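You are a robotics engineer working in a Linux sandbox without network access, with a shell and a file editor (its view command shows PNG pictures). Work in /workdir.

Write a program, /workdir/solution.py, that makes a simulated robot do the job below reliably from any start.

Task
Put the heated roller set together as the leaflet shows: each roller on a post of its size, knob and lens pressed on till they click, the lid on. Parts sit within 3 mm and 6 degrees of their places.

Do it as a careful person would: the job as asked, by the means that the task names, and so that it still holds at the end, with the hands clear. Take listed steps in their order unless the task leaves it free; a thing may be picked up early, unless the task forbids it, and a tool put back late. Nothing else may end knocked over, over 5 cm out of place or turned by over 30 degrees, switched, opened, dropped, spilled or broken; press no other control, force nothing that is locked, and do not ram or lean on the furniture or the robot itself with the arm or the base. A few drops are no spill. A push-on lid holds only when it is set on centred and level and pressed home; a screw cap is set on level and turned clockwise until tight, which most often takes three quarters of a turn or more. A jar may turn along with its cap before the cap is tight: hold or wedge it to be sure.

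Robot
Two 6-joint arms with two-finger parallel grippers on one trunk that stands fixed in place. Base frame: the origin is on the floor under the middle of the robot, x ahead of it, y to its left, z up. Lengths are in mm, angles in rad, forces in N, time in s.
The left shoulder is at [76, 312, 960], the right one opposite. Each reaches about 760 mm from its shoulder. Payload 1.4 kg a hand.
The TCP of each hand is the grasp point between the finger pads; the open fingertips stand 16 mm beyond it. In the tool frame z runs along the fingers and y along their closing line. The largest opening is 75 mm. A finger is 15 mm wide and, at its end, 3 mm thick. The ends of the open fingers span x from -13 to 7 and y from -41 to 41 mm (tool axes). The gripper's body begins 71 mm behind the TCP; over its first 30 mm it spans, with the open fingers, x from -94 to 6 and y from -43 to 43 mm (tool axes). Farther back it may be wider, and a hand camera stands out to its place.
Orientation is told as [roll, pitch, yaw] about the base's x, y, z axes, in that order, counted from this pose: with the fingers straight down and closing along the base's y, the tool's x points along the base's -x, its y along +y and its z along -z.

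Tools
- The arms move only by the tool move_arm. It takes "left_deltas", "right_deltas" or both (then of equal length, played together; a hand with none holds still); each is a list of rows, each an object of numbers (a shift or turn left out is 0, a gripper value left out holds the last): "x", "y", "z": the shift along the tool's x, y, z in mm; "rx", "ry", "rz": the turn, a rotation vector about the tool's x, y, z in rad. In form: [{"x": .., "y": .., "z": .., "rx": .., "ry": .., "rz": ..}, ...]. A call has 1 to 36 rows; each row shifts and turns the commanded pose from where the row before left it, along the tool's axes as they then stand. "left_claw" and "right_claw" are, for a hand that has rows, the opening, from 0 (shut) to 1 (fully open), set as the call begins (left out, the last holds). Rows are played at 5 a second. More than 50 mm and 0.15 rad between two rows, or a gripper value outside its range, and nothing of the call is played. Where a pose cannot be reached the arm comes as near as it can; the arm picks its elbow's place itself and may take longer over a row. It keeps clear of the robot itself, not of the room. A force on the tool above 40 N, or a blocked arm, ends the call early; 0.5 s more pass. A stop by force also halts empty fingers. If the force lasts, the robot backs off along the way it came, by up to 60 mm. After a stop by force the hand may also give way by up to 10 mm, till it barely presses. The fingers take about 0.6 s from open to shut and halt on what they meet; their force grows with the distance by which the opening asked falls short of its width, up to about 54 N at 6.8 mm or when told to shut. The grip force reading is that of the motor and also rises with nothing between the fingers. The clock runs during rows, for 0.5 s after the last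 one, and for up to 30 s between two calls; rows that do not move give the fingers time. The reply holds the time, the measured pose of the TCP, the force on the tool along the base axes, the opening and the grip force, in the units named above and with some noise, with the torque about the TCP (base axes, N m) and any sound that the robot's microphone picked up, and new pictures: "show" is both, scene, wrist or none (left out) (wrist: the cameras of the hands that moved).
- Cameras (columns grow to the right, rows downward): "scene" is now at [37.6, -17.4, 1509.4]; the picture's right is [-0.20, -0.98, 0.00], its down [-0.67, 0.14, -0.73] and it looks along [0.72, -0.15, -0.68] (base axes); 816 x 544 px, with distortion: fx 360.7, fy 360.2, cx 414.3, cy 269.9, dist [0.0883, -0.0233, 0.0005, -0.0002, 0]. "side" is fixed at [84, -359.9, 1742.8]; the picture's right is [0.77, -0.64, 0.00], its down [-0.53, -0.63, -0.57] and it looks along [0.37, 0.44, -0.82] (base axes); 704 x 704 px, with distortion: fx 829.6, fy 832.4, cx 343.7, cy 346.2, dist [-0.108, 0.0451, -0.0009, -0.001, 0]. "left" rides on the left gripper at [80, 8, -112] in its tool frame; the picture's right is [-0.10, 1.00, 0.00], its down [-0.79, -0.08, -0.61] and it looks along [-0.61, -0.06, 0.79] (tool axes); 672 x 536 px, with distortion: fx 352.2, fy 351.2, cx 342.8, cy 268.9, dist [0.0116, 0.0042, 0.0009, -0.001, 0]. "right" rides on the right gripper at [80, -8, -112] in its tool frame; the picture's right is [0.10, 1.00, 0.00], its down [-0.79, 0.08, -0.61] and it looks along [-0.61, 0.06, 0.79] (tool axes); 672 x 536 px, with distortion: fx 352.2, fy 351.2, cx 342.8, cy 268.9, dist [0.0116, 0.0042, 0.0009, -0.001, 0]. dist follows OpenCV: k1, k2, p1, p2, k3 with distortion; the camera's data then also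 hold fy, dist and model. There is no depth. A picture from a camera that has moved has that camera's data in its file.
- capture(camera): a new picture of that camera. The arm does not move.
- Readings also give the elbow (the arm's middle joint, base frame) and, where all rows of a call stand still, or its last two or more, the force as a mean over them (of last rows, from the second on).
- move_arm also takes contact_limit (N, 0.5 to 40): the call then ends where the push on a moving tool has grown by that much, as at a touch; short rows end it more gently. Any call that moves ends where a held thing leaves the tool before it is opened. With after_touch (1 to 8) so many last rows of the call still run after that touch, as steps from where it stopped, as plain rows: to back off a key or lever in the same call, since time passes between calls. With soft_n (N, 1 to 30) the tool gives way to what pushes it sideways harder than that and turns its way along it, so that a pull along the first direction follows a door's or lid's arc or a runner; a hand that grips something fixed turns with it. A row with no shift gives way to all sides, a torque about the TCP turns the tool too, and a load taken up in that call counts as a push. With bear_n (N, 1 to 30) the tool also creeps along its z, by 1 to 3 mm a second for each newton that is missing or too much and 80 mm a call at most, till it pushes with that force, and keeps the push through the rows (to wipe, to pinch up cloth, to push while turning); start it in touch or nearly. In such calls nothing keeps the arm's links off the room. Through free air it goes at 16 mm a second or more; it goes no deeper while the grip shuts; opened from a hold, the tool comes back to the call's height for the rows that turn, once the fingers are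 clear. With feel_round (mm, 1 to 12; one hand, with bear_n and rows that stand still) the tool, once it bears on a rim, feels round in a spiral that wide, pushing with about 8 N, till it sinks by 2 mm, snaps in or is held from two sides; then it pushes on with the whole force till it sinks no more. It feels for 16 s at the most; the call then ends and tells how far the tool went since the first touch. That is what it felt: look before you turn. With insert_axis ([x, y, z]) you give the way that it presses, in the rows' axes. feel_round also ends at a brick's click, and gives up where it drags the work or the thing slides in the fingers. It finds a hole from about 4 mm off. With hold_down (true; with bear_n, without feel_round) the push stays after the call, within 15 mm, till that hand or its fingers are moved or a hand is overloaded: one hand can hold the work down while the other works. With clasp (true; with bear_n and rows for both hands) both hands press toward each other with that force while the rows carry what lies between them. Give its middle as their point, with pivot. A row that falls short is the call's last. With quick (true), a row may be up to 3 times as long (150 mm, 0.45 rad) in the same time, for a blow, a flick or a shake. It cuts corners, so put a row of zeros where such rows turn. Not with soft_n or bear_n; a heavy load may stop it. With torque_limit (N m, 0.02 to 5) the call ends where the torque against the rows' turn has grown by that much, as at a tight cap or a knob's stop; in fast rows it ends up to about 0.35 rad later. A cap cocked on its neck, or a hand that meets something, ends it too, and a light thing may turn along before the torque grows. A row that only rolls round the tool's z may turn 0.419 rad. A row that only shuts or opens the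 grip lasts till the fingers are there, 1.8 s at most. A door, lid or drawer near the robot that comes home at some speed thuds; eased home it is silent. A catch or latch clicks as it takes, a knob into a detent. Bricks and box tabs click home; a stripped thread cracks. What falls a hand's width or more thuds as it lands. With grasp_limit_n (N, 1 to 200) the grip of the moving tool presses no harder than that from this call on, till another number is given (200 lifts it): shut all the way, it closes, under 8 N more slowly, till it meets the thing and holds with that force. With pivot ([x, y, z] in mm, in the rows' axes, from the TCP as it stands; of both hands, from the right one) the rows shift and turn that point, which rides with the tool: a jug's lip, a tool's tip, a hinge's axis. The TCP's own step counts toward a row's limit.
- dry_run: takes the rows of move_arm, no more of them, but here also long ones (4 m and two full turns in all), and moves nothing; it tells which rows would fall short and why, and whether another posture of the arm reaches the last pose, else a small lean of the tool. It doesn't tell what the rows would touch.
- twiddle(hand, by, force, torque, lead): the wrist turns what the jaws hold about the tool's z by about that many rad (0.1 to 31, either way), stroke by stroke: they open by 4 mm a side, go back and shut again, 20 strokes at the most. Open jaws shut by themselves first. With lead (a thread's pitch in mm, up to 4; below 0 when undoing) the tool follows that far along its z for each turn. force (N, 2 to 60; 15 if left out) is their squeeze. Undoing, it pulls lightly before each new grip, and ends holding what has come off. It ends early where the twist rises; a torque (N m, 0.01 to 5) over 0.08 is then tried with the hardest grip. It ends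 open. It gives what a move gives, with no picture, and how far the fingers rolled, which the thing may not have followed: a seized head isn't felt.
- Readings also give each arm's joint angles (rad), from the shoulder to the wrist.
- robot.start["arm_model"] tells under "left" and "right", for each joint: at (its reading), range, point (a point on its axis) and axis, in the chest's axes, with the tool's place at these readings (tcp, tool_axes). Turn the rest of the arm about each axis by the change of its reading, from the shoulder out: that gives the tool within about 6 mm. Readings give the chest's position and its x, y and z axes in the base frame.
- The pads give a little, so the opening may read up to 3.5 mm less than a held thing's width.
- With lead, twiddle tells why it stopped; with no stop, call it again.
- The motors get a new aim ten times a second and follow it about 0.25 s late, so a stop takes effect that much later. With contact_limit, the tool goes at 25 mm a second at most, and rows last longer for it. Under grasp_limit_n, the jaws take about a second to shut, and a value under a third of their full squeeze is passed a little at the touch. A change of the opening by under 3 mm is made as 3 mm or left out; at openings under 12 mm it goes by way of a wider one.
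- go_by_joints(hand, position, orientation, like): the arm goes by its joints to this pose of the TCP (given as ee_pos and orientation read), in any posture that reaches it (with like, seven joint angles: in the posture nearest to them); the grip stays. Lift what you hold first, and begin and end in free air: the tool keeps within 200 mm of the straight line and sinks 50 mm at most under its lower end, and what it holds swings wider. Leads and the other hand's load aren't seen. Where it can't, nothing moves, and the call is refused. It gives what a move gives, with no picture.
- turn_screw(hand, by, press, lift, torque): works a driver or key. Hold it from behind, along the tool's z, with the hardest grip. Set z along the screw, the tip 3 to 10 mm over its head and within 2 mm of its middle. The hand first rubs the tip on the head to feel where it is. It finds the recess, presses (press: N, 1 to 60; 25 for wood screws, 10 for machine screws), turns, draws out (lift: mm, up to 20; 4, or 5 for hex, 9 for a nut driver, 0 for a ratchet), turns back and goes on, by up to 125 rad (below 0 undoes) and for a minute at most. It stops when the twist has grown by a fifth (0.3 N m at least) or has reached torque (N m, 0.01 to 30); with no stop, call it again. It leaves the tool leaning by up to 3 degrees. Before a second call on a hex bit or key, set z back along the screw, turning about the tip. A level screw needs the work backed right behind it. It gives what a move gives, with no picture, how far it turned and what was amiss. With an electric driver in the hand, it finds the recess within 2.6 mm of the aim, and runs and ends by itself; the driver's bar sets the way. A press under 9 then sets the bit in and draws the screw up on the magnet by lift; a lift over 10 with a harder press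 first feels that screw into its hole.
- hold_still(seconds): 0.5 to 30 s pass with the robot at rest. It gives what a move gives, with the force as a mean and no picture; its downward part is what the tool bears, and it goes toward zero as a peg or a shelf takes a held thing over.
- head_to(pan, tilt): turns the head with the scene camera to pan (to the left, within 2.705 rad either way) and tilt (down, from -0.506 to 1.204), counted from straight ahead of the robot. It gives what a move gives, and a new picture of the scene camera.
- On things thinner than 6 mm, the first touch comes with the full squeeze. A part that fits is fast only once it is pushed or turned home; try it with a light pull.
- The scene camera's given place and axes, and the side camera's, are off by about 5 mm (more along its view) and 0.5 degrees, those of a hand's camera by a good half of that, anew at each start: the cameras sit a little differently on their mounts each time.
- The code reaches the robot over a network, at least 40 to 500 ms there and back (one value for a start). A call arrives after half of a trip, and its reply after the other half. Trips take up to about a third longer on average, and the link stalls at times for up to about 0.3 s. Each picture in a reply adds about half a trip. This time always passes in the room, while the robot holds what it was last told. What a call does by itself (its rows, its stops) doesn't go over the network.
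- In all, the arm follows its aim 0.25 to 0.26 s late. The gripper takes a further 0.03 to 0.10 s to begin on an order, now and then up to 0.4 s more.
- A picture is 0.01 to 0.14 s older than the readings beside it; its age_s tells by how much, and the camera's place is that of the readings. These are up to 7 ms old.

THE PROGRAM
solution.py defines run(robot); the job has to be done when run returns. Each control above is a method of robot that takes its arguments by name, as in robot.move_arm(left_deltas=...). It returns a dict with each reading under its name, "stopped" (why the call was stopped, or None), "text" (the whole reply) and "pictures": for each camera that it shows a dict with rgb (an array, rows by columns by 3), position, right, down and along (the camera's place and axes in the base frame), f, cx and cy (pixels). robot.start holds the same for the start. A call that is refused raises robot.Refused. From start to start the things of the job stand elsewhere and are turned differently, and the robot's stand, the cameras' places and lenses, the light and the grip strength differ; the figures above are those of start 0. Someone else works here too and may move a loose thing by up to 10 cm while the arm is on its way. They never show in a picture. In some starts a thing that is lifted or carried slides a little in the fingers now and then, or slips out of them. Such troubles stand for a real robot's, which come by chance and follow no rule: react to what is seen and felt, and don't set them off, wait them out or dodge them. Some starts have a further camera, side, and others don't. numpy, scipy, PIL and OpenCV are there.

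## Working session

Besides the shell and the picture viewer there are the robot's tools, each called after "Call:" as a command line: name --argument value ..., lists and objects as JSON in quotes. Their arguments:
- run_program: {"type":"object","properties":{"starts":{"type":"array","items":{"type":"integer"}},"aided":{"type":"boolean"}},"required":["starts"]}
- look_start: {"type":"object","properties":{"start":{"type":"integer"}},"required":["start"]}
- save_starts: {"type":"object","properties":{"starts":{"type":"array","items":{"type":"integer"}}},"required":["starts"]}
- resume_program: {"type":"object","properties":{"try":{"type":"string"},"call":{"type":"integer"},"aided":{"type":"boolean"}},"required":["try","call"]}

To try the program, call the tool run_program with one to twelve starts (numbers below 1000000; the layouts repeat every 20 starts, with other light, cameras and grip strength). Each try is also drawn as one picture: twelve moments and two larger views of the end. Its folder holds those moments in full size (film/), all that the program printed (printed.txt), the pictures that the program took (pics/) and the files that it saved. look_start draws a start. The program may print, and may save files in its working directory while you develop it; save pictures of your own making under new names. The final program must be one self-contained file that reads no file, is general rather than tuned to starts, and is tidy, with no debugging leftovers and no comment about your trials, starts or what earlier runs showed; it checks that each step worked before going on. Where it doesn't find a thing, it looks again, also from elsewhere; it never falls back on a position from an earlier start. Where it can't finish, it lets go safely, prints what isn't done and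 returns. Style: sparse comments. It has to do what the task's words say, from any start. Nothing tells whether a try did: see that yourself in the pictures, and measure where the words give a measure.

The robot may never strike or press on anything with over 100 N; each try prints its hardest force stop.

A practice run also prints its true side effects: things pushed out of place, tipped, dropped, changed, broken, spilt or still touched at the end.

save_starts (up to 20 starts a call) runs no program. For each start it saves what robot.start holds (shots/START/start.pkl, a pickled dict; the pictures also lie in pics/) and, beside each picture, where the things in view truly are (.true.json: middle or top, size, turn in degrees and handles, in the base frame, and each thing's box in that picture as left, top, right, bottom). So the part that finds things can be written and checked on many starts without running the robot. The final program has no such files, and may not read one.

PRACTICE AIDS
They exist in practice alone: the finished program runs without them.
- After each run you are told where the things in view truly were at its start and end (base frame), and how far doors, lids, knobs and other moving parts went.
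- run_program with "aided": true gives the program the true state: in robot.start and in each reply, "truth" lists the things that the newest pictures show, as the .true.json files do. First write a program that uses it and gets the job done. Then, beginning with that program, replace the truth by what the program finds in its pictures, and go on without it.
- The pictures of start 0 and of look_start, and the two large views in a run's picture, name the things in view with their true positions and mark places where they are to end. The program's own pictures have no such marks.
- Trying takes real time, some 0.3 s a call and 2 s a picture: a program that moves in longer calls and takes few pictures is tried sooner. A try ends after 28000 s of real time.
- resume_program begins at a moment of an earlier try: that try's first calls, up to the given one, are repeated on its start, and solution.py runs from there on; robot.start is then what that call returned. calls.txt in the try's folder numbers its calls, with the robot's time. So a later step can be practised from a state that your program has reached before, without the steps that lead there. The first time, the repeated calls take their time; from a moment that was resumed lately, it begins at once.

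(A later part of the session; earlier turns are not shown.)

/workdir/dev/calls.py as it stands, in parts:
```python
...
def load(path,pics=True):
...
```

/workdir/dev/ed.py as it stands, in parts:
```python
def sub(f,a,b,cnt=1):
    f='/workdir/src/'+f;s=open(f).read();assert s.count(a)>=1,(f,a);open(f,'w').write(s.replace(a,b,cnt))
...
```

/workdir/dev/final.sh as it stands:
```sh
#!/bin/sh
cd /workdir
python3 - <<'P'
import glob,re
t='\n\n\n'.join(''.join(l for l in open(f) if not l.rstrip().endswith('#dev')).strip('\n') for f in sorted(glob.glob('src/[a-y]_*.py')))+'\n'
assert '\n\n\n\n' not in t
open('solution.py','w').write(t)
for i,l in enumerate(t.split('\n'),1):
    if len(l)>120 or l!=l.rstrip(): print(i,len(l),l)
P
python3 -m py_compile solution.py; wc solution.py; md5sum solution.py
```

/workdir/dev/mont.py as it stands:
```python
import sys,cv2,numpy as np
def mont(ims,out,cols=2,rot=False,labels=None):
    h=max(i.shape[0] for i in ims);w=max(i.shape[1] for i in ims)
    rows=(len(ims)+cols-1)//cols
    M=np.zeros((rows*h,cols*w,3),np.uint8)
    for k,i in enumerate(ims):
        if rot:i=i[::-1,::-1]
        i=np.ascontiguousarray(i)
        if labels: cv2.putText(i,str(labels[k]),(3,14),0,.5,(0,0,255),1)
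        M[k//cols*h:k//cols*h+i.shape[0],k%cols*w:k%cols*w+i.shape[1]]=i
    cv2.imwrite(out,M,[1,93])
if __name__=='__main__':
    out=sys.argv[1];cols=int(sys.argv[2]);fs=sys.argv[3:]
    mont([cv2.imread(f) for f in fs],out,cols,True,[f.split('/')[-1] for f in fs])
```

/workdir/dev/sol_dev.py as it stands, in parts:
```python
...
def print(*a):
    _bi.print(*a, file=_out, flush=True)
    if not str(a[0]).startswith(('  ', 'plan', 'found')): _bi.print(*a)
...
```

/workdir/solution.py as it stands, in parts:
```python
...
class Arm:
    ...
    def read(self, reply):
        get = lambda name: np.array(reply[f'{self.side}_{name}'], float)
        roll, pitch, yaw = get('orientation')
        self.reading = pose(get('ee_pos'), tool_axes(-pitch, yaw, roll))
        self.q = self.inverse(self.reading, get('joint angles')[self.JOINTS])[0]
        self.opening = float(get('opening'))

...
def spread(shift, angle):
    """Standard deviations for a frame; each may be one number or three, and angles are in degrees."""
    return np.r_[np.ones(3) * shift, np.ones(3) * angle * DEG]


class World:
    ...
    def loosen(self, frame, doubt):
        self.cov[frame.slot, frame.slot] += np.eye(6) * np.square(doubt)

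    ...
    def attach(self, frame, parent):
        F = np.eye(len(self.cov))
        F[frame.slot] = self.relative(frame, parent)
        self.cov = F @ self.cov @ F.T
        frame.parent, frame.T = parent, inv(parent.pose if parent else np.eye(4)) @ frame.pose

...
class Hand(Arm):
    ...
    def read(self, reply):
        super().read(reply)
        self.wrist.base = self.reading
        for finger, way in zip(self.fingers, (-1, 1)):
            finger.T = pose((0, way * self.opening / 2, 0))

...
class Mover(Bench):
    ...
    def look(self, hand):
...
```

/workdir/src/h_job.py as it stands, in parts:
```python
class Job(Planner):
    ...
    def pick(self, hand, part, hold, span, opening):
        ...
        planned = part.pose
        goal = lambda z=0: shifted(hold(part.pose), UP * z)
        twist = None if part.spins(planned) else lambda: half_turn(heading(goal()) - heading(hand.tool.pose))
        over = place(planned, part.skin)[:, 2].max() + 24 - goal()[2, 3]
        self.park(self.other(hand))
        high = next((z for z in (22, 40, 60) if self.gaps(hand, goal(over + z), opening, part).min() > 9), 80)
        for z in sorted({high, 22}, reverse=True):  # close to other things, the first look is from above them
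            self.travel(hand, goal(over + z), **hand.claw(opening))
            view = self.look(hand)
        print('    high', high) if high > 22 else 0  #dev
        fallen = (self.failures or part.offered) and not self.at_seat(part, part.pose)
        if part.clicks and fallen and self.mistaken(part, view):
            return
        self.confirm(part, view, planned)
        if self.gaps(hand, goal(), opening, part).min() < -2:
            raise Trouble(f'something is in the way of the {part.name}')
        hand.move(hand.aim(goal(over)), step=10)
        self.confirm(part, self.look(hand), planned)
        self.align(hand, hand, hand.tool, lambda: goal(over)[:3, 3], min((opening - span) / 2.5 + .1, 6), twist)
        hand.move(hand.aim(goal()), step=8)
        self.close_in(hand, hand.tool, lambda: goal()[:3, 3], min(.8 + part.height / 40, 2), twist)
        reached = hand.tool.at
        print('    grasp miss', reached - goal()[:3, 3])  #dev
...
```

```bash
cd /workdir && ls runs/048_start1 | head -20; sed -n '104,112p;158,164p;171,175p' runs/048_start1/calls.txt | cut -c1-260; cat src/z_dev.py | head -70
```

```text
calls.pkl
calls.txt
film
film.png
log.txt
o005.jpg
o008.jpg
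o011.jpg
o013.jpg
o016.jpg
o022.jpg
o024.jpg
o026.jpg
o029.jpg
o031.jpg
o035.jpg
o038.jpg
o040.jpg
o043.jpg
o046.jpg
104 255.6 s move_arm
105 258.4 s move_arm
106 260.4 s move_arm
107 262.9 s move_arm
108 265.1 s move_arm
109 270.0 s move_arm
110 272.0 s move_arm
111 272.8 s move_arm
112 278.4 s move_arm
158 551.5 s move_arm
159 552.3 s move_arm
160 556.8 s move_arm
161 563.4 s move_arm
162 565.4 s move_arm
163 566.2 s move_arm
164 570.0 s move_arm
171 617.2 s move_arm
172 621.5 s move_arm
173 627.8 s move_arm
174 631.9 s move_arm




import pickle as _pk, time as _tm, traceback as _tb, builtins as _bi
_out = open('log.txt', 'w')
def print(*a):
    _bi.print(*a, file=_out, flush=True)
    if not str(a[0]).startswith(('  ', 'plan', 'found')): _bi.print(*a)
class _Log:
    def __init__(s, robot):
        s._r = robot; s.start = robot.start; s.Refused = robot.Refused; s.calls = []; s.truth = {}
        s._f = open('calls.pkl', 'wb'); s._put(('start', {}, robot.start))
    def _put(s, x):
        r = dict(x[2]); pics = {}
        for k, p in r.get('pictures', {}).items():
            pics[k] = dict(p, rgb=cv2.imencode('.png', p['rgb'])[1])
        r['pictures'] = pics; _pk.dump((x[0], x[1], r), s._f); s._f.flush()
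    def __getattr__(s, n):
        def f(**k):
            r = getattr(s._r, n)(**k); s.calls.append(n); s._put((n, k, r)); s.last = r
            if r.get('stopped'): print('   #%d STOPPED' % len(s.calls), r['stopped'][:150])
            if r.get('heard'): print('   #%d heard' % len(s.calls), r['heard'])
            return r
        return f
_run = run
def run(robot):
    np.set_printoptions(precision=1, suppress=True, linewidth=200)
    t = _tm.time(); r = _Log(robot)
    try: _run(r)
    except Exception: print(_tb.format_exc())
    print('calls', len(r.calls), 'clock', r.last['clock'], 'real', round(_tm.time() - t), 'cpu', round(_tm.process_time()))


def dev_look(B,H,v,reply):
    n=len(B.robot.calls);rgb=reply['pictures'][H.side if H else 'scene']['rgb']
    im=np.ascontiguousarray(rgb[:,:,::-1]);im=cv2.resize(im,None,fx=1.5,fy=1.5,interpolation=cv2.INTER_CUBIC)
    sk=B.unseen(v);e=Edges(v,[t for t in B.world.things() if t not in sk],sk)
    if len(e.points):
        o,s=v.seek(e,np.full(len(e.points),2.5))
        for u,oo,ss in zip(e.pixels,o,s):cv2.circle(im,tuple(((u+.5)*1.5-.5).round().astype(int).tolist()),1,(0,255,0) if ss>.1 and abs(oo)<1.2 else (0,0,255),-1)
    cv2.imwrite('o%03d.jpg'%n,im)
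    F=B.world.frames
    with open('states.pkl','ab') as f:_pk.dump((n,H.side if H else 'scene',[(fr.name,fr.known,fr.pose,F.index(fr.parent) if fr.parent else -1,fr.T,fr.base) for fr in F],B.world.cov.astype('f4'),[h.load and F.index(h.load) for h in B.hands]),f)
    tr='';T=reply.get('truth') or []
    he=[t for t in T if 'heater' in t['name']]
    if he:B.robot.truth['h']=he[0]
    he=B.robot.truth.get('h')
    for h in B.hands:
        c=[t for t in T if h.load and h.load.name.split()[-1]==t['name'].split()[-1]]
        if c and he:
            p=place(inv(B.heater.pose)@h.load.pose,UP*h.load.height/2);p=place(upright(vec(*he['centre'][:2],748),half_turn((he['yaw']+90)*DEG)),p)
            t=min(c,key=lambda t:norm(p-t['centre']));tr=f" | err {p-t['centre']} tilt {t['tilt']}/{np.arccos(min(1,h.load.pose[2,2]))/DEG:.1f}"
    print('    look #%d'%n,H.side[0] if H else 's',numbers(inv(H.reading)@H.tool.pose)*np.r_[1,1,1,57,57,57],H.tool.T[:3,3],' '.join(f'{t.name[:3]}:{c}/{s:.1f}' for t,(c,s) in B.world.seen.items() if t.name)+tr)
```

```bash
cd /workdir && cat > /tmp/cl.py <<'E'
import pickle,sys,numpy as np
np.set_printoptions(precision=2,suppress=True,linewidth=200)
f=open(sys.argv[1]+'/calls.pkl','rb');C=[]
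while True:
    try:C.append(pickle.load(f))
    except EOFError:break
for a in sys.argv[3:]:
    lo,hi=map(int,a.split('-'))
    for n in range(lo,hi+1):
        nm,k,r=C[n];s=sys.argv[2]
        print(n,[ (x,len(v)) if isinstance(v,list) else (x,v) for x,v in k.items()],r[s+'_ee_pos'],np.array(r[s+'_orientation'])*57.3,r[s+'_joint angles'],r[s+'_force'],r[s+'_opening'],(r['stopped'] or '')[:40])
print(C[0][2]['arm_model']['right']['range'])
E
python3 /tmp/cl.py runs/048_start1 right 103-111 158-163; python3 dev/mont.py v/a.jpg 3 runs/048_start1/o111.jpg runs/048_start1/o159.jpg runs/048_start1/o171.jpg
```

```text
103 [('right_deltas', 6), ('right_claw', 0.0)] [564.7, -207.5, 760.5] [  8.82 -40.57  64.63] [0.031, 1.061, 0.0, 1.169, 0.703, 0.874, -1.077] [-0.1, -0.1, 1.4] 12.2 
104 [('right_deltas', 1), ('show', 'wrist')] [564.7, -207.5, 760.5] [  8.82 -40.68  64.63] [0.03, 1.061, 0.0, 1.169, 0.703, 0.873, -1.077] [0.4, 0.7, 1.4] 12.2 
105 [('right_deltas', 9)] [564.0, -207.7, 824.5] [  9.51 -40.51  64.  ] [0.03, 0.965, 0.0, 1.084, 0.894, 0.873, -1.075] [-1.7, -0.2, -1.6] 12.2 
106 [('right_deltas', 7)] [559.3, -210.1, 809.1] [ 37.02 -45.73  44.58] [-0.051, 1.393, 0.0, 0.417, 1.433, 0.595, -1.162] [4.3, -0.7, -1.1] 12.2 
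107 [('right_deltas', 6), ('right_claw', 0.47333333333333333)] [555.8, -208.6, 805.3] [ 38.62 -44.69  43.61] [-0.047, 1.438, 0.0, 0.342, 1.489, 0.595, -1.162] [2.7, -0.9, -0.5] 35.3 stopped in row 6 (right hand): the arm w
108 [('right_deltas', 7)] [560.8, -208.0, 864.7] [ 35.01 -46.87  45.5 ] [-0.047, 1.304, 0.0, 0.37, 1.518, 0.595, -1.14] [1.3, 0.9, -0.6] 35.3 
109 [('right_deltas', 15), ('right_claw', 1.0)] [472.0, -235.6, 874.5] [  5.5  -12.89  32.32] [0.127, 0.611, 0.0, 1.431, 0.935, 1.388, -0.433] [-2.6, -0.8, -1.4] 74.9 stopped in row 15 (right hand): the arm 
110 [('right_deltas', 3), ('right_claw', 1.0)] [484.1, -232.4, 884.7] [  4.76 -14.1   32.72] [0.131, 0.63, 0.0, 1.36, 0.965, 1.391, -0.433] [-3.6, -0.4, -0.3] 74.9 
111 [('right_deltas', 1), ('show', 'wrist')] [484.4, -232.3, 884.8] [  4.7  -14.1   32.72] [0.131, 0.63, 0.0, 1.36, 0.965, 1.391, -0.433] [-3.1, -0.3, -1.2] 74.9 
158 [('right_deltas', 21), ('right_claw', 0.47333333333333333)] [557.2, -136.3, 793.0] [ -2.58 -23.21 -54.72] [0.368, 1.222, 0.0, 0.644, 1.22, 1.974, 1.321] [3.4, 1.2, 0.3] 35.0 
159 [('right_deltas', 1), ('show', 'wrist')] [555.1, -137.3, 790.5] [ -3.21 -23.09 -54.49] [0.368, 1.222, 0.0, 0.654, 1.218, 1.974, 1.321] [1.0, 0.9, 0.3] 35.0 
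160 [('right_deltas', 7)] [549.9, -140.1, 824.0] [ -5.79 -22.52 -53.8 ] [0.367, 1.337, 0.0, 0.288, 1.513, 1.976, 1.326] [1.3, -0.7, -0.4] 35.0 
161 [('right_deltas', 21), ('right_claw', 1.0)] [512.1, -174.7, 869.1] [ -6.99 -15.01  18.91] [0.314, 0.75, 0.0, 1.227, 0.901, 1.689, -0.016] [-3.4, -0.7, -1.0] 74.9 stopped in row 21 (right hand): the arm 
162 [('right_deltas', 3), ('right_claw', 1.0)] [526.1, -170.6, 883.5] [ -6.59 -17.82  18.62] [0.311, 0.756, 0.0, 1.164, 0.909, 1.681, -0.014] [-3.5, -0.1, -0.1] 74.9 
163 [('right_deltas', 1), ('show', 'wrist')] [526.2, -170.7, 883.5] [ -6.59 -17.82  18.62] [0.309, 0.756, 0.0, 1.164, 0.909, 1.681, -0.014] [-4.3, -1.4, -0.3] 74.9 
[[-2.58309, 3.01942], [-1.53589, 2.05949], [0.0, 0.0], [0.03491, 3.05433], [-1.53589, 1.53589], [0.03491, 3.10669], [-2.05949, 2.05949]]
```

```bash
cd /workdir && cat src/f_bench.py
```

```text
class Hand(Arm):
    """An arm with the frames of its tool, camera and fingers as they truly lie. The wrist's frame holds
    what the six joints' offsets and the mount make of the reading, the tool's the rest of the error."""
    REST = spread(2.5, .5)

    def __init__(self, robot, side, world):
        self.world = world
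        self.offsets, self.effect = Frame(world, doubt=vec(.8, 1, 1.2, 2, 2, 3) * DEG), 0
        self.wrist = Frame(world, doubt=spread(4, 1))
        self.tool = Frame(world, self.wrist, doubt=self.REST)
        self.fingers = [Frame(world, self.tool, solids=finger_shape(way)) for way in (-1, 1)]
        super().__init__(robot, side)
        mount = inv(self.reading) @ camera_pose(robot.start['pictures'][side])
        self.camera = Frame(world, self.tool, mount, spread(2.5, .3))
        self.pieces = [*self.fingers, Frame(world, self.tool, solids=palm_shape())]
        shapes = [piece.solids for piece in self.pieces]
        self.skins = [np.vstack([solid.skin(step) for solid, step in zip(solids, steps)]) for solids, steps in zip(
            [*shapes[:2], shapes[2] + camera_shape(*mount[:3, 3])], [(5, 10, 16), (5, 10, 16), (16, 25, 10, 14)])]
        self.looked, self.load, self.span = self.reading, None, 0
        self.outward = np.sign(self.pivots[1][1])
        self.home = pose(self.pivots[1] * (1, 1, 0) + (210, 50 * self.outward, 1010), tool_axes(10 * DEG, 0))

    def read(self, reply):
        super().read(reply)
        self.wrist.base = self.reading
        for finger, way in zip(self.fingers, (-1, 1)):
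            finger.T = pose((0, way * self.opening / 2, 0))

    def play(self, *arguments, **options):
        reply = super().play(*arguments, **options)
        if self.load and not self.grips():
            part, self.load = self.load, None
            self.world.attach(part, None)
            part.known = False
            raise Trouble(f'the {part.name} has slipped out')
        return reply

    def grips(self):
        return self.span - 5.5 < self.opening < self.span + 3

    def points(self, opening):
        return np.vstack([skin + (0, way * opening / 2, 0) for skin, way in zip(self.skins, (-1, 1, 0))])

    def aim(self, T):
        """The reading at which the tool truly lies at T."""
        return T @ inv(self.tool.pose) @ self.reading

    def drift(self):
        """Carries the tool's error over to a new posture. On the way its load may have slid down."""
        far, angle = apart(self.reading, self.looked)
        way, world = far + 200 * angle, self.world
        effect = np.kron(np.eye(2), self.reading[:3, :3].T) @ self.forward(self.q)[1]
        world.follow(self.wrist, self.offsets, effect - self.effect)
        kept = np.exp(-(way / 300) ** 2)
        world.follow(self.tool, self.tool, (kept - 1) * np.eye(6))
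        world.loosen(self.tool, self.REST * np.sqrt(1 - kept ** 2) + spread(.3, .07) * min(way + .1, 16) ** .5)
        if self.load:
            world.loosen(self.load, spread(UP * min(far / 40, 3), 0))
        self.looked, self.effect = self.reading, effect


class Part(Frame):
    """grip: the height on the part, and how far along the pads it lies. stops: the heights over its seat at
    which it is lined up, to within play; the last lies 5 mm over the edge that it has to pass."""

    def __init__(self, world, name, solids, seat, width, grip, stops, play, clicks=False):
        super().__init__(world, solids=solids, name=name)
        self.seat, self.width, self.grip, self.stops, self.play = seat, width, grip, stops, play
        self.clicks = clicks
        self.known = self.missed = self.offered = self.done = False
        corners = np.vstack([solid.corners for solid in solids])
        self.height, self.half = corners[:, 2].max(), abs(corners[:, :2]).max(0)
        self.round = abs(self.half[0] - self.half[1]) < 1
        self.wide = min(width + 22, 75)
        self.on_edge, self.on_side = [pose(np.sin(tilt) * vec(-self.height / 2, 0, self.half[0]), turn((0, tilt, 0)))
                                      for tilt in vec(35, 90) * DEG]
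        self.flip = pose(UP * self.height, np.diag([1, -1, -1]))
        self.skin = np.vstack([solid.skin(max(6, solid.radius / 8)) for solid in solids])

    def spins(self, T):
        """Whether at T it is the same from all sides."""
        return self.round and not lies(T)

    def doubt(self, T):
        """How it may be off if it rests about at T. A roller's size tells if it has come to lie beside the board."""
        if not lies(T):
            return spread((5, 5, .5), 0 if self.round else UP * 6)
        return spread((.5, 4, 4), (8, 0, 0)) if self.clicks else spread(5, (8, 4, 0))


def grid(span, step):
    line = np.arange(-(span // step), span // step + 1) * step
    return np.stack(np.meshgrid(line, line, [0.]), -1).reshape(-1, 3)


class Bench:
    """What stands where, as the cameras tell it."""

    def __init__(self, robot):
        self.robot = robot
        world = self.world = World()
        self.hands = self.left, self.right = [Hand(robot, side, world) for side in ('left', 'right')]
        self.table = Frame(world)
        self.heater = Frame(world, solids=heater_shape(), name='heater')
        self.heater.known = False
        self.parts = [Part(world, size + ' roller', roller_shape(size), vec(x, SIZES[size][6], DECK),
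                           2 * SIZES[size][1], (54, 2), [POST + 5], 2) for size in SIZES for x in POST_ROWS]
        self.parts += [Part(world, 'pin cup', cup_shape(), CUP_RING, 38, (38, 6), [14], 1.4),
                       Part(world, 'lens', lens_shape(), SOCKET, 13.5, (13, 12), [11], .9, True),
                       Part(world, 'knob', knob_shape(), SHAFT, 25.5, (12, 10), [15], 1, True),
                       Part(world, 'lid', lid_shape(), LID_SEAT, 69, (83, 10), [72, RIM + 7], 1.3)]
        self.failures, self.way, self.presses, self.taken = [], (None, 0), 0, None
        self.random = np.random.default_rng(0)

    def seat(self, part):
        return self.heater.pose @ pose(part.seat)

    def at_seat(self, part, T):
        return apart(T, self.seat(part))[0] < 14

    def unseen(self, view):
        return [piece for hand in self.hands if hand.camera is not view.camera for piece in hand.pieces]

    def take_in(self, view):
        """Fits all to a picture. If that goes poorly, the camera, the heater or a load may lie farther off."""
        world, skip = self.world, self.unseen(view)
        start = world.save()
        world.fit(view, skip)
        found = lambda: np.prod(world.tally(world.things()))
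        for change, group, least, poor, good in ((self.turn_camera, self.obstacles(), 14, .7, .45),
                                                 (self.jolt_camera, self.obstacles(), 70, .3, .6),
                                                 (self.move_heater, self.assembly(), 70, .3, .6),
                                                 (self.slide_load, self.loads(), 14, .87, .6)):
            count, share = world.tally(group)
            if count >= least and share < poor:
                first, before, seen = world.save(), found(), world.seen
                world.restore(start)
                change(view)
                changed = world.save()
                world.fit(view, skip)
                if found() > before + 7 + .06 * count and world.tally(group)[1] > good:
                    print('     took', change.__name__, round(before), round(found()))  #dev
                    start = changed
                else:
                    world.restore(first)
                    world.seen = seen
        gone, seen = world.missing(), world.seen
        if gone:
            world.restore(start)
            world.fit(view, skip + gone)
            world.seen = {**seen, **world.seen}

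    def scatter(self, view, things, T, doubt):
        """The move, in the axes T, that lays the things' colours best on the picture."""
        edges = Edges(view, things, [thing for thing in self.world.things() if thing not in things], 9).telling()
        best = np.eye(4)
        for scale, depth in ((2.5, 5), (.6, 3), (.2, 2)) * (len(edges.points) > 5):
            steps = self.random.uniform(-scale, scale, (1200, 6)) * doubt
            moves = np.tile(np.eye(4), (len(steps), 1, 1))
            moves[1:, :3, 3], moves[1:, :3, :3] = steps[1:, :3], Rotation.from_rotvec(steps[1:, 3:]).as_matrix()
            best = best @ moves[view.likeness(edges, T @ best @ moves @ inv(T), depth).argmax()]
        return best

    def turn_camera(self, view):
        tool, world, cov = view.camera.parent, self.world, self.world.cov
        move = self.scatter(view, self.obstacles(), tool.pose, world.doubt(tool, self.heater) + spread(1.5, .5))
        world.tell(tool, self.heater, inv(self.heater.pose) @ tool.pose @ inv(move), spread(.1, .01))
        world.cov = cov

    def jolt_camera(self, view):
        self.world.loosen(view.camera.parent, spread(7, 1.5))
        self.turn_camera(view)

    def move_heater(self, view):
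        move = self.scatter(view, self.assembly(), self.heater.pose, spread((40, 40, 0), UP * 4))
        self.heater.T = self.heater.T @ move
        self.world.loosen(self.heater, spread((5, 5, 0), UP * 3))

    def slide_load(self, view):
        for part in self.loads():
            part.T = self.scatter(view, [part], part.parent.pose, spread((3, 0, 3), (0, 5, 0))) @ part.T
            A = adjoint(inv(part.T))
            self.world.cov[part.slot, part.slot] += A * spread((2, .3, 2), (.5, 3, .5)) ** 2 @ A.T

    def loads(self):
        """The held parts that reach far enough out of the fingers to show how they lie."""
        return [hand.load for hand in self.hands if hand.load and hand.load.height > 30]

    def obstacles(self, but=None):
        grounds = self.table, self.heater
        return [thing for thing in self.world.things() if thing.parent in grounds and thing is not but]

    def assembly(self):
        return [thing for thing in self.obstacles() if self.heater in (thing, thing.parent)]

    def find_heater(self, view):
        """Two of its ring marks give a guess at its place and height; the fit tells which guess holds."""
        world, eye = self.world, view.camera.at
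        rings = [(size[0], vec(x, size[6], DECK), size[5] - 3) for size in SIZES.values() for x in POST_ROWS]
        rays = {colour: [ray / -ray[2] for ray in view.blobs(colour) if ray[2] < -.1] for colour, _, _ in rings}
        guesses = []
        for (one, a, _), (other, b, _) in itertools.combinations(rings, 2):
            for ra, rb in itertools.product(rays[one], rays[other]):
                drop = norm(b - a) / (norm(rb - ra) + 1e-9)
                if one != other and 90 < drop < 600:
                    T = upright((0, 0, 0), np.arctan2(*(rb - ra)[1::-1]) - np.arctan2(*(b - a)[1::-1]))
                    guesses.append(shifted(T, eye + drop * ra - place(T, a)))
        if not guesses:
            return False
        guesses, score = np.array(guesses), 0
        around = np.array([turn(UP * k * np.pi / 4)[0] for k in range(8)])
        for colour, middle, radius in rings:
            for kind, r, weight in ((colour, radius, 1), ('white', radius + 10, .25)):
                points = np.einsum('mij,nj->mni', guesses[:, :3, :3], middle + r * around) + guesses[:, None, :3, 3]
                share = view.sample(cv2.GaussianBlur(view.share(kind), (0, 0), 2), view.project(points))
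                score = score + weight * np.sqrt(share.mean(1))
        saved, best = world.save(), (.55, None)
        for T in guesses[np.argsort(-score)[:6]]:
            world.put(self.table, None, T, spread(40, UP * 10))
            world.put(self.heater, self.table, np.eye(4), 0)
            world.fit(view, self.unseen(view))
            count, share = world.seen.get(self.heater, (0, 0))
            if count > 40 and share > best[0]:
                best = share, world.save()
            world.restore(saved)
            if best[0] > .8:
                break
        world.restore(best[1] or saved)
        return self.heater.known

    def guesses(self, part, view, posture, yaws, fallen):
        """Places where a part's colour fits in this posture, the best first; on the heater only if it may be there."""
        grounds = [(self.table, 0), (self.heater, DECK)][:2 if part.offered or fallen and part.round else 1]
        eye, others, found = view.camera.at, self.obstacles(part), []
        depth, middle = max(2.5, part.half[0] / 10), place(posture, UP * part.height / 2)[2]
        parts = [thing for thing in others if thing is not self.heater]
        rays = view.blobs(part.solids[0].colour, 6, parts) if part.round else view.blobs('violet', 200)
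        for ray, (ground, level) in itertools.product(rays, grounds):
            foot = eye + ray * (ground.at[2] + level + middle - eye[2]) / ray[2] - UP * middle
            if ray[2] > -.1 or not self.within_reach(foot):
                continue
            shifts = grid(1.4 * middle + 6, depth * 1.2)
            if level:
                shifts = shifts[self.gap(foot + shifts - UP * 6, [self.heater]) < 0]
            shifts = shifts[self.gap(foot + shifts + UP * (8 + part.half[0] * bool(level)), others) > part.half[0] - 4]
            moves = np.tile(np.eye(4), (len(shifts), 1, 1))
            moves[:, :3, 3] = shifts
            for yaw in yaws if len(moves) else ():
                part.parent, part.T = None, upright(foot, yaw * DEG) @ posture
                edges = Edges(view, [part], spacing=5 if part.round else 10).telling()
                if len(edges.points) > 5:
                    score = view.likeness(edges, moves, depth) / max(len(edges.points), .7 * edges.whole)
                    found.append((score.max(), ground, inv(ground.pose) @ shifted(part.T, shifts[score.argmax()])))
        return [guess[1:] for guess in sorted(found, key=lambda guess: -guess[0]) if guess[0] > .2]

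    def tries(self, part, view, fallen):
        """Where to try a part: in its seat, standing elsewhere, leaning on its seat, and lying either way round.
        With each come its doubt, and the share of its edges that is enough to try no further."""
        if part.offered:
            yield self.heater, pose(part.seat), spread(1, 1.5), .6
        yaws = [0] if part.round else np.arange(-90, 90, 7.5)
        for ground, T in self.guesses(part, view, np.eye(4), yaws, fallen)[:4]:
            yield ground, T, part.doubt(T), .8
        if fallen and part.clicks and part.offered:
            for ground, T in self.guesses(part, view, part.on_edge, range(0, 360, 30), fallen)[:2]:
                if self.at_seat(part, ground.pose @ T):
                    yield ground, T, spread(2, 6), .8
        if fallen and part.round:
            for ground, T in self.guesses(part, view, part.on_side, range(0, 360, 15), fallen)[:3]:
                for way in (T, T @ part.flip):
                    yield ground, way, part.doubt(T), 1

    def find(self, part, view, fallen=False):
        """Looks for a part. Edges that it takes from its twin don't count, and if it lies, an end has to show."""
        world, best = self.world, (0, None, self.world.seen)
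        saved, others = world.save(), [thing for thing in world.things() if thing is not part]
        twins = [thing for thing in others if thing.name == part.name]
        twins_found = lambda *more: sum(np.prod(seen) for seen in world.match(view, twins, [*others, *more]).values())
        before = twins_found()
        hands = np.vstack([place(hand.tool.pose, hand.points(hand.opening)) for hand in self.hands])
        for ground, T, doubt, enough in self.tries(part, view, fallen):
            world.put(part, ground, T, doubt)
            world.fit(view, others)
            count, share = world.tally([part])
            share = (count * share + twins_found(part) - before) / max(count, .4 * Edges(view, [part]).whole + 1)
            sideways = lies(T) and abs(unit(place(inv(part.pose), view.camera.at) - UP * part.height / 2)[2]) < .4
            print('      try', part.name, part.at, lies(T) and round(heading(part.pose) / DEG), count, round(share, 2)) if fallen else 0  #dev
            possible = not sideways and self.gap(hands, [part]).min() > -6
            if count >= 10 and share > .6 and count * (share - .5) > best[0] and possible:
                best = count * (share - .5), world.save(), {**best[2], **world.seen}
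                if share > enough:
                    break
            world.restore(saved)
        world.restore(best[1] or saved)
        world.seen = best[2]
        return best[1] is not None

    def mistaken(self, part, view):
        """How a small part has landed shows only from near by. Sets it right if another posture fits clearly better."""
        world, saved, seen = self.world, self.world.save(), self.world.seen
        others = [thing for thing in world.things() if thing is not part]
        foot = place(part.T, UP * part.height / 2) * (1, 1, 0) + UP * DECK * (part.parent is self.heater)
        postures = [np.eye(4), part.flip, *(pose(R=turn(UP * k * np.pi / 9)) @ part.on_side for k in range(18))]
        fits = []
        for T in [part.T] + [shifted(posture, foot) for posture in postures]:
            world.put(part, part.parent, T, part.doubt(T))
            world.fit(view, others)
            fits.append((view.closeness(Edges(view, [part], others, 2).telling()), world.save()))
            world.restore(saved)
        score, state = max(fits, key=lambda fit: fit[0])
        print('    postures', round(fits[0][0]), round(fits[1][0]), round(fits[2][0]), round(score))  #dev
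        better = score > max(fits[0][0] + 9, 0)
        world.restore(state if better else saved)
        world.seen = seen
        return better

    def upended(self, part, view):
        """A roller on its head shows its bore in place of its coloured cap mark, if the view is steep and free."""
        top = place(part.pose, UP * part.height)
        back = unit(view.camera.at - top)
        side = top + part.half[0] * unit(back * (1, 1, 0)) - 12 * UP
        end, body = np.ptp(view.sample(cv2.blur(view.image, (3, 3)), view.project(vec([top, side])))[0], axis=1)
        others = [thing for thing in self.world.things() if thing is not part]
        print('    end', round(end / body, 2), round(back[2], 2), self.gap(np.linspace(top, view.camera.at, 60), others).min())  #dev
        return end < .7 * body and back[2] > .4 and self.gap(np.linspace(top, view.camera.at, 60), others).min() > 1

    def within_reach(self, point):
        return min(norm(point - hand.pivots[1]) for hand in self.hands) < 790

    def gap(self, points, things):
        """About how far each point is from the nearest of the things."""
        gaps = np.full(len(points), 60.)
        for thing in things:
            local = place(inv(thing.pose), points)
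            for solid in thing.solids:
                near = np.linalg.norm(local - solid.middle, axis=1) < solid.radius + 60
                gaps[near] = np.minimum(gaps[near], solid.gap(local[near]))
        return gaps
```

```bash
cd /workdir && python3 - <<'E'
exec(open('dev/ed.py').read())
sub('h_job.py',"""        self.look(hand)
        self.world.attach(part, hand.tool)
        self.world.loosen(part, spread(.3, .5))
        hand.load = part
""","""        try:
            self.look(hand)
        finally:
            self.world.attach(part, hand.tool)
            self.world.loosen(part, spread(.3, .5))
            hand.load = part
""")
E
dev/final.sh; cp solution.py dev/final_v4.py; diff dev/final_v3.py dev/final_v4.py
```

```text
 1727 10772 86432 solution.py
b41fc62895e33adca7d0b3bc1a03d43b  solution.py
826,827c826,829
<         """How it may be off if it rests about at T."""
<         return spread((.5, 4, 4), (8, 0, 0)) if lies(T) else spread((5, 5, .5), 0 if self.round else UP * 6)
---
>         """How it may be off if it rests about at T. A roller's size tells if it has come to lie beside the board."""
>         if not lies(T):
>             return spread((5, 5, .5), 0 if self.round else UP * 6)
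>         return spread((.5, 4, 4), (8, 0, 0)) if self.clicks else spread(5, (8, 4, 0))
1098c1100
<             part.missed = not (count > 40 and share > .6 and self.find(part, view))
---
>             part.missed = not (count > 40 and share > .6 and self.find(part, view, lies(part.pose)))
1105,1106c1107,1110
<         """The room between the hand at T and the table, and each thing on it."""
<         points = place(T, hand.points(opening))
---
>         """The room between the hand at T and the table, and each thing on it. The table may be lower by a part."""
>         points, floor = place(T, hand.points(opening)), self.table.at[2]
>         if but and lies(but.pose) and apart(but.pose, T)[0] < 80:
>             floor = min(floor, place(but.pose, but.skin)[:, 2].min())
1108c1112
<         return vec(points[:, 2].min() - self.table.at[2] + 3, *gaps)
---
>         return vec(points[:, 2].min() - floor + 3, *gaps)
1267a1272,1276
>     def gape(self, hand, part, T):
>         """How far to open for a hold at T. In a tight place the fingers share the room with what stands by."""
>         room = lambda opening: min(self.gaps(hand, T, opening, part)[1:].min(), (opening - part.width) / 2, 5)
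>         return max(part.wide - vec(0, 5, 10), key=room)
> 
1363c1372
<         if not part.known or apart(part.pose, planned)[0] > 15:
---
>         if not part.known or apart(part.pose, planned)[0] > 15 or part.pose[:3, 2] @ planned[:3, 2] < .5:
1399,1402c1408,1413
<         self.look(hand)
<         self.world.attach(part, hand.tool)
<         self.world.loosen(part, spread(.3, .5))
<         hand.load = part
---
>         try:
>             self.look(hand)
>         finally:
>             self.world.attach(part, hand.tool)
>             self.world.loosen(part, spread(.3, .5))
>             hand.load = part
1435c1446
<         """Lets a roller down a little way first, so that it bears only lightly if it has missed its post."""
---
>         """Lets a roller down a little way first, so that it bears only lightly if it sticks on the post's tip."""
1438c1449
<         return norm(off[:2]) < 6 and off[2] < POST - 6
---
>         return norm(off[:2]) < 6 and off[2] < POST - 9
1560c1571
<         """Puts the load down on the table."""
---
>         """Puts the load down on the table. One that is to lie goes straight down, however it has turned in the grip."""
1564a1576,1578
>         if lies(spot):
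>             spot = inv(self.table.pose) @ part.pose
>             spot = shifted(spot, -UP * place(spot, part.skin)[:, 2].min())
1619c1633
<         self.pick(hand, part, hold, part.width, part.wide)
---
>         self.pick(hand, part, hold, part.width, self.gape(hand, part, hold(part.pose)))
```

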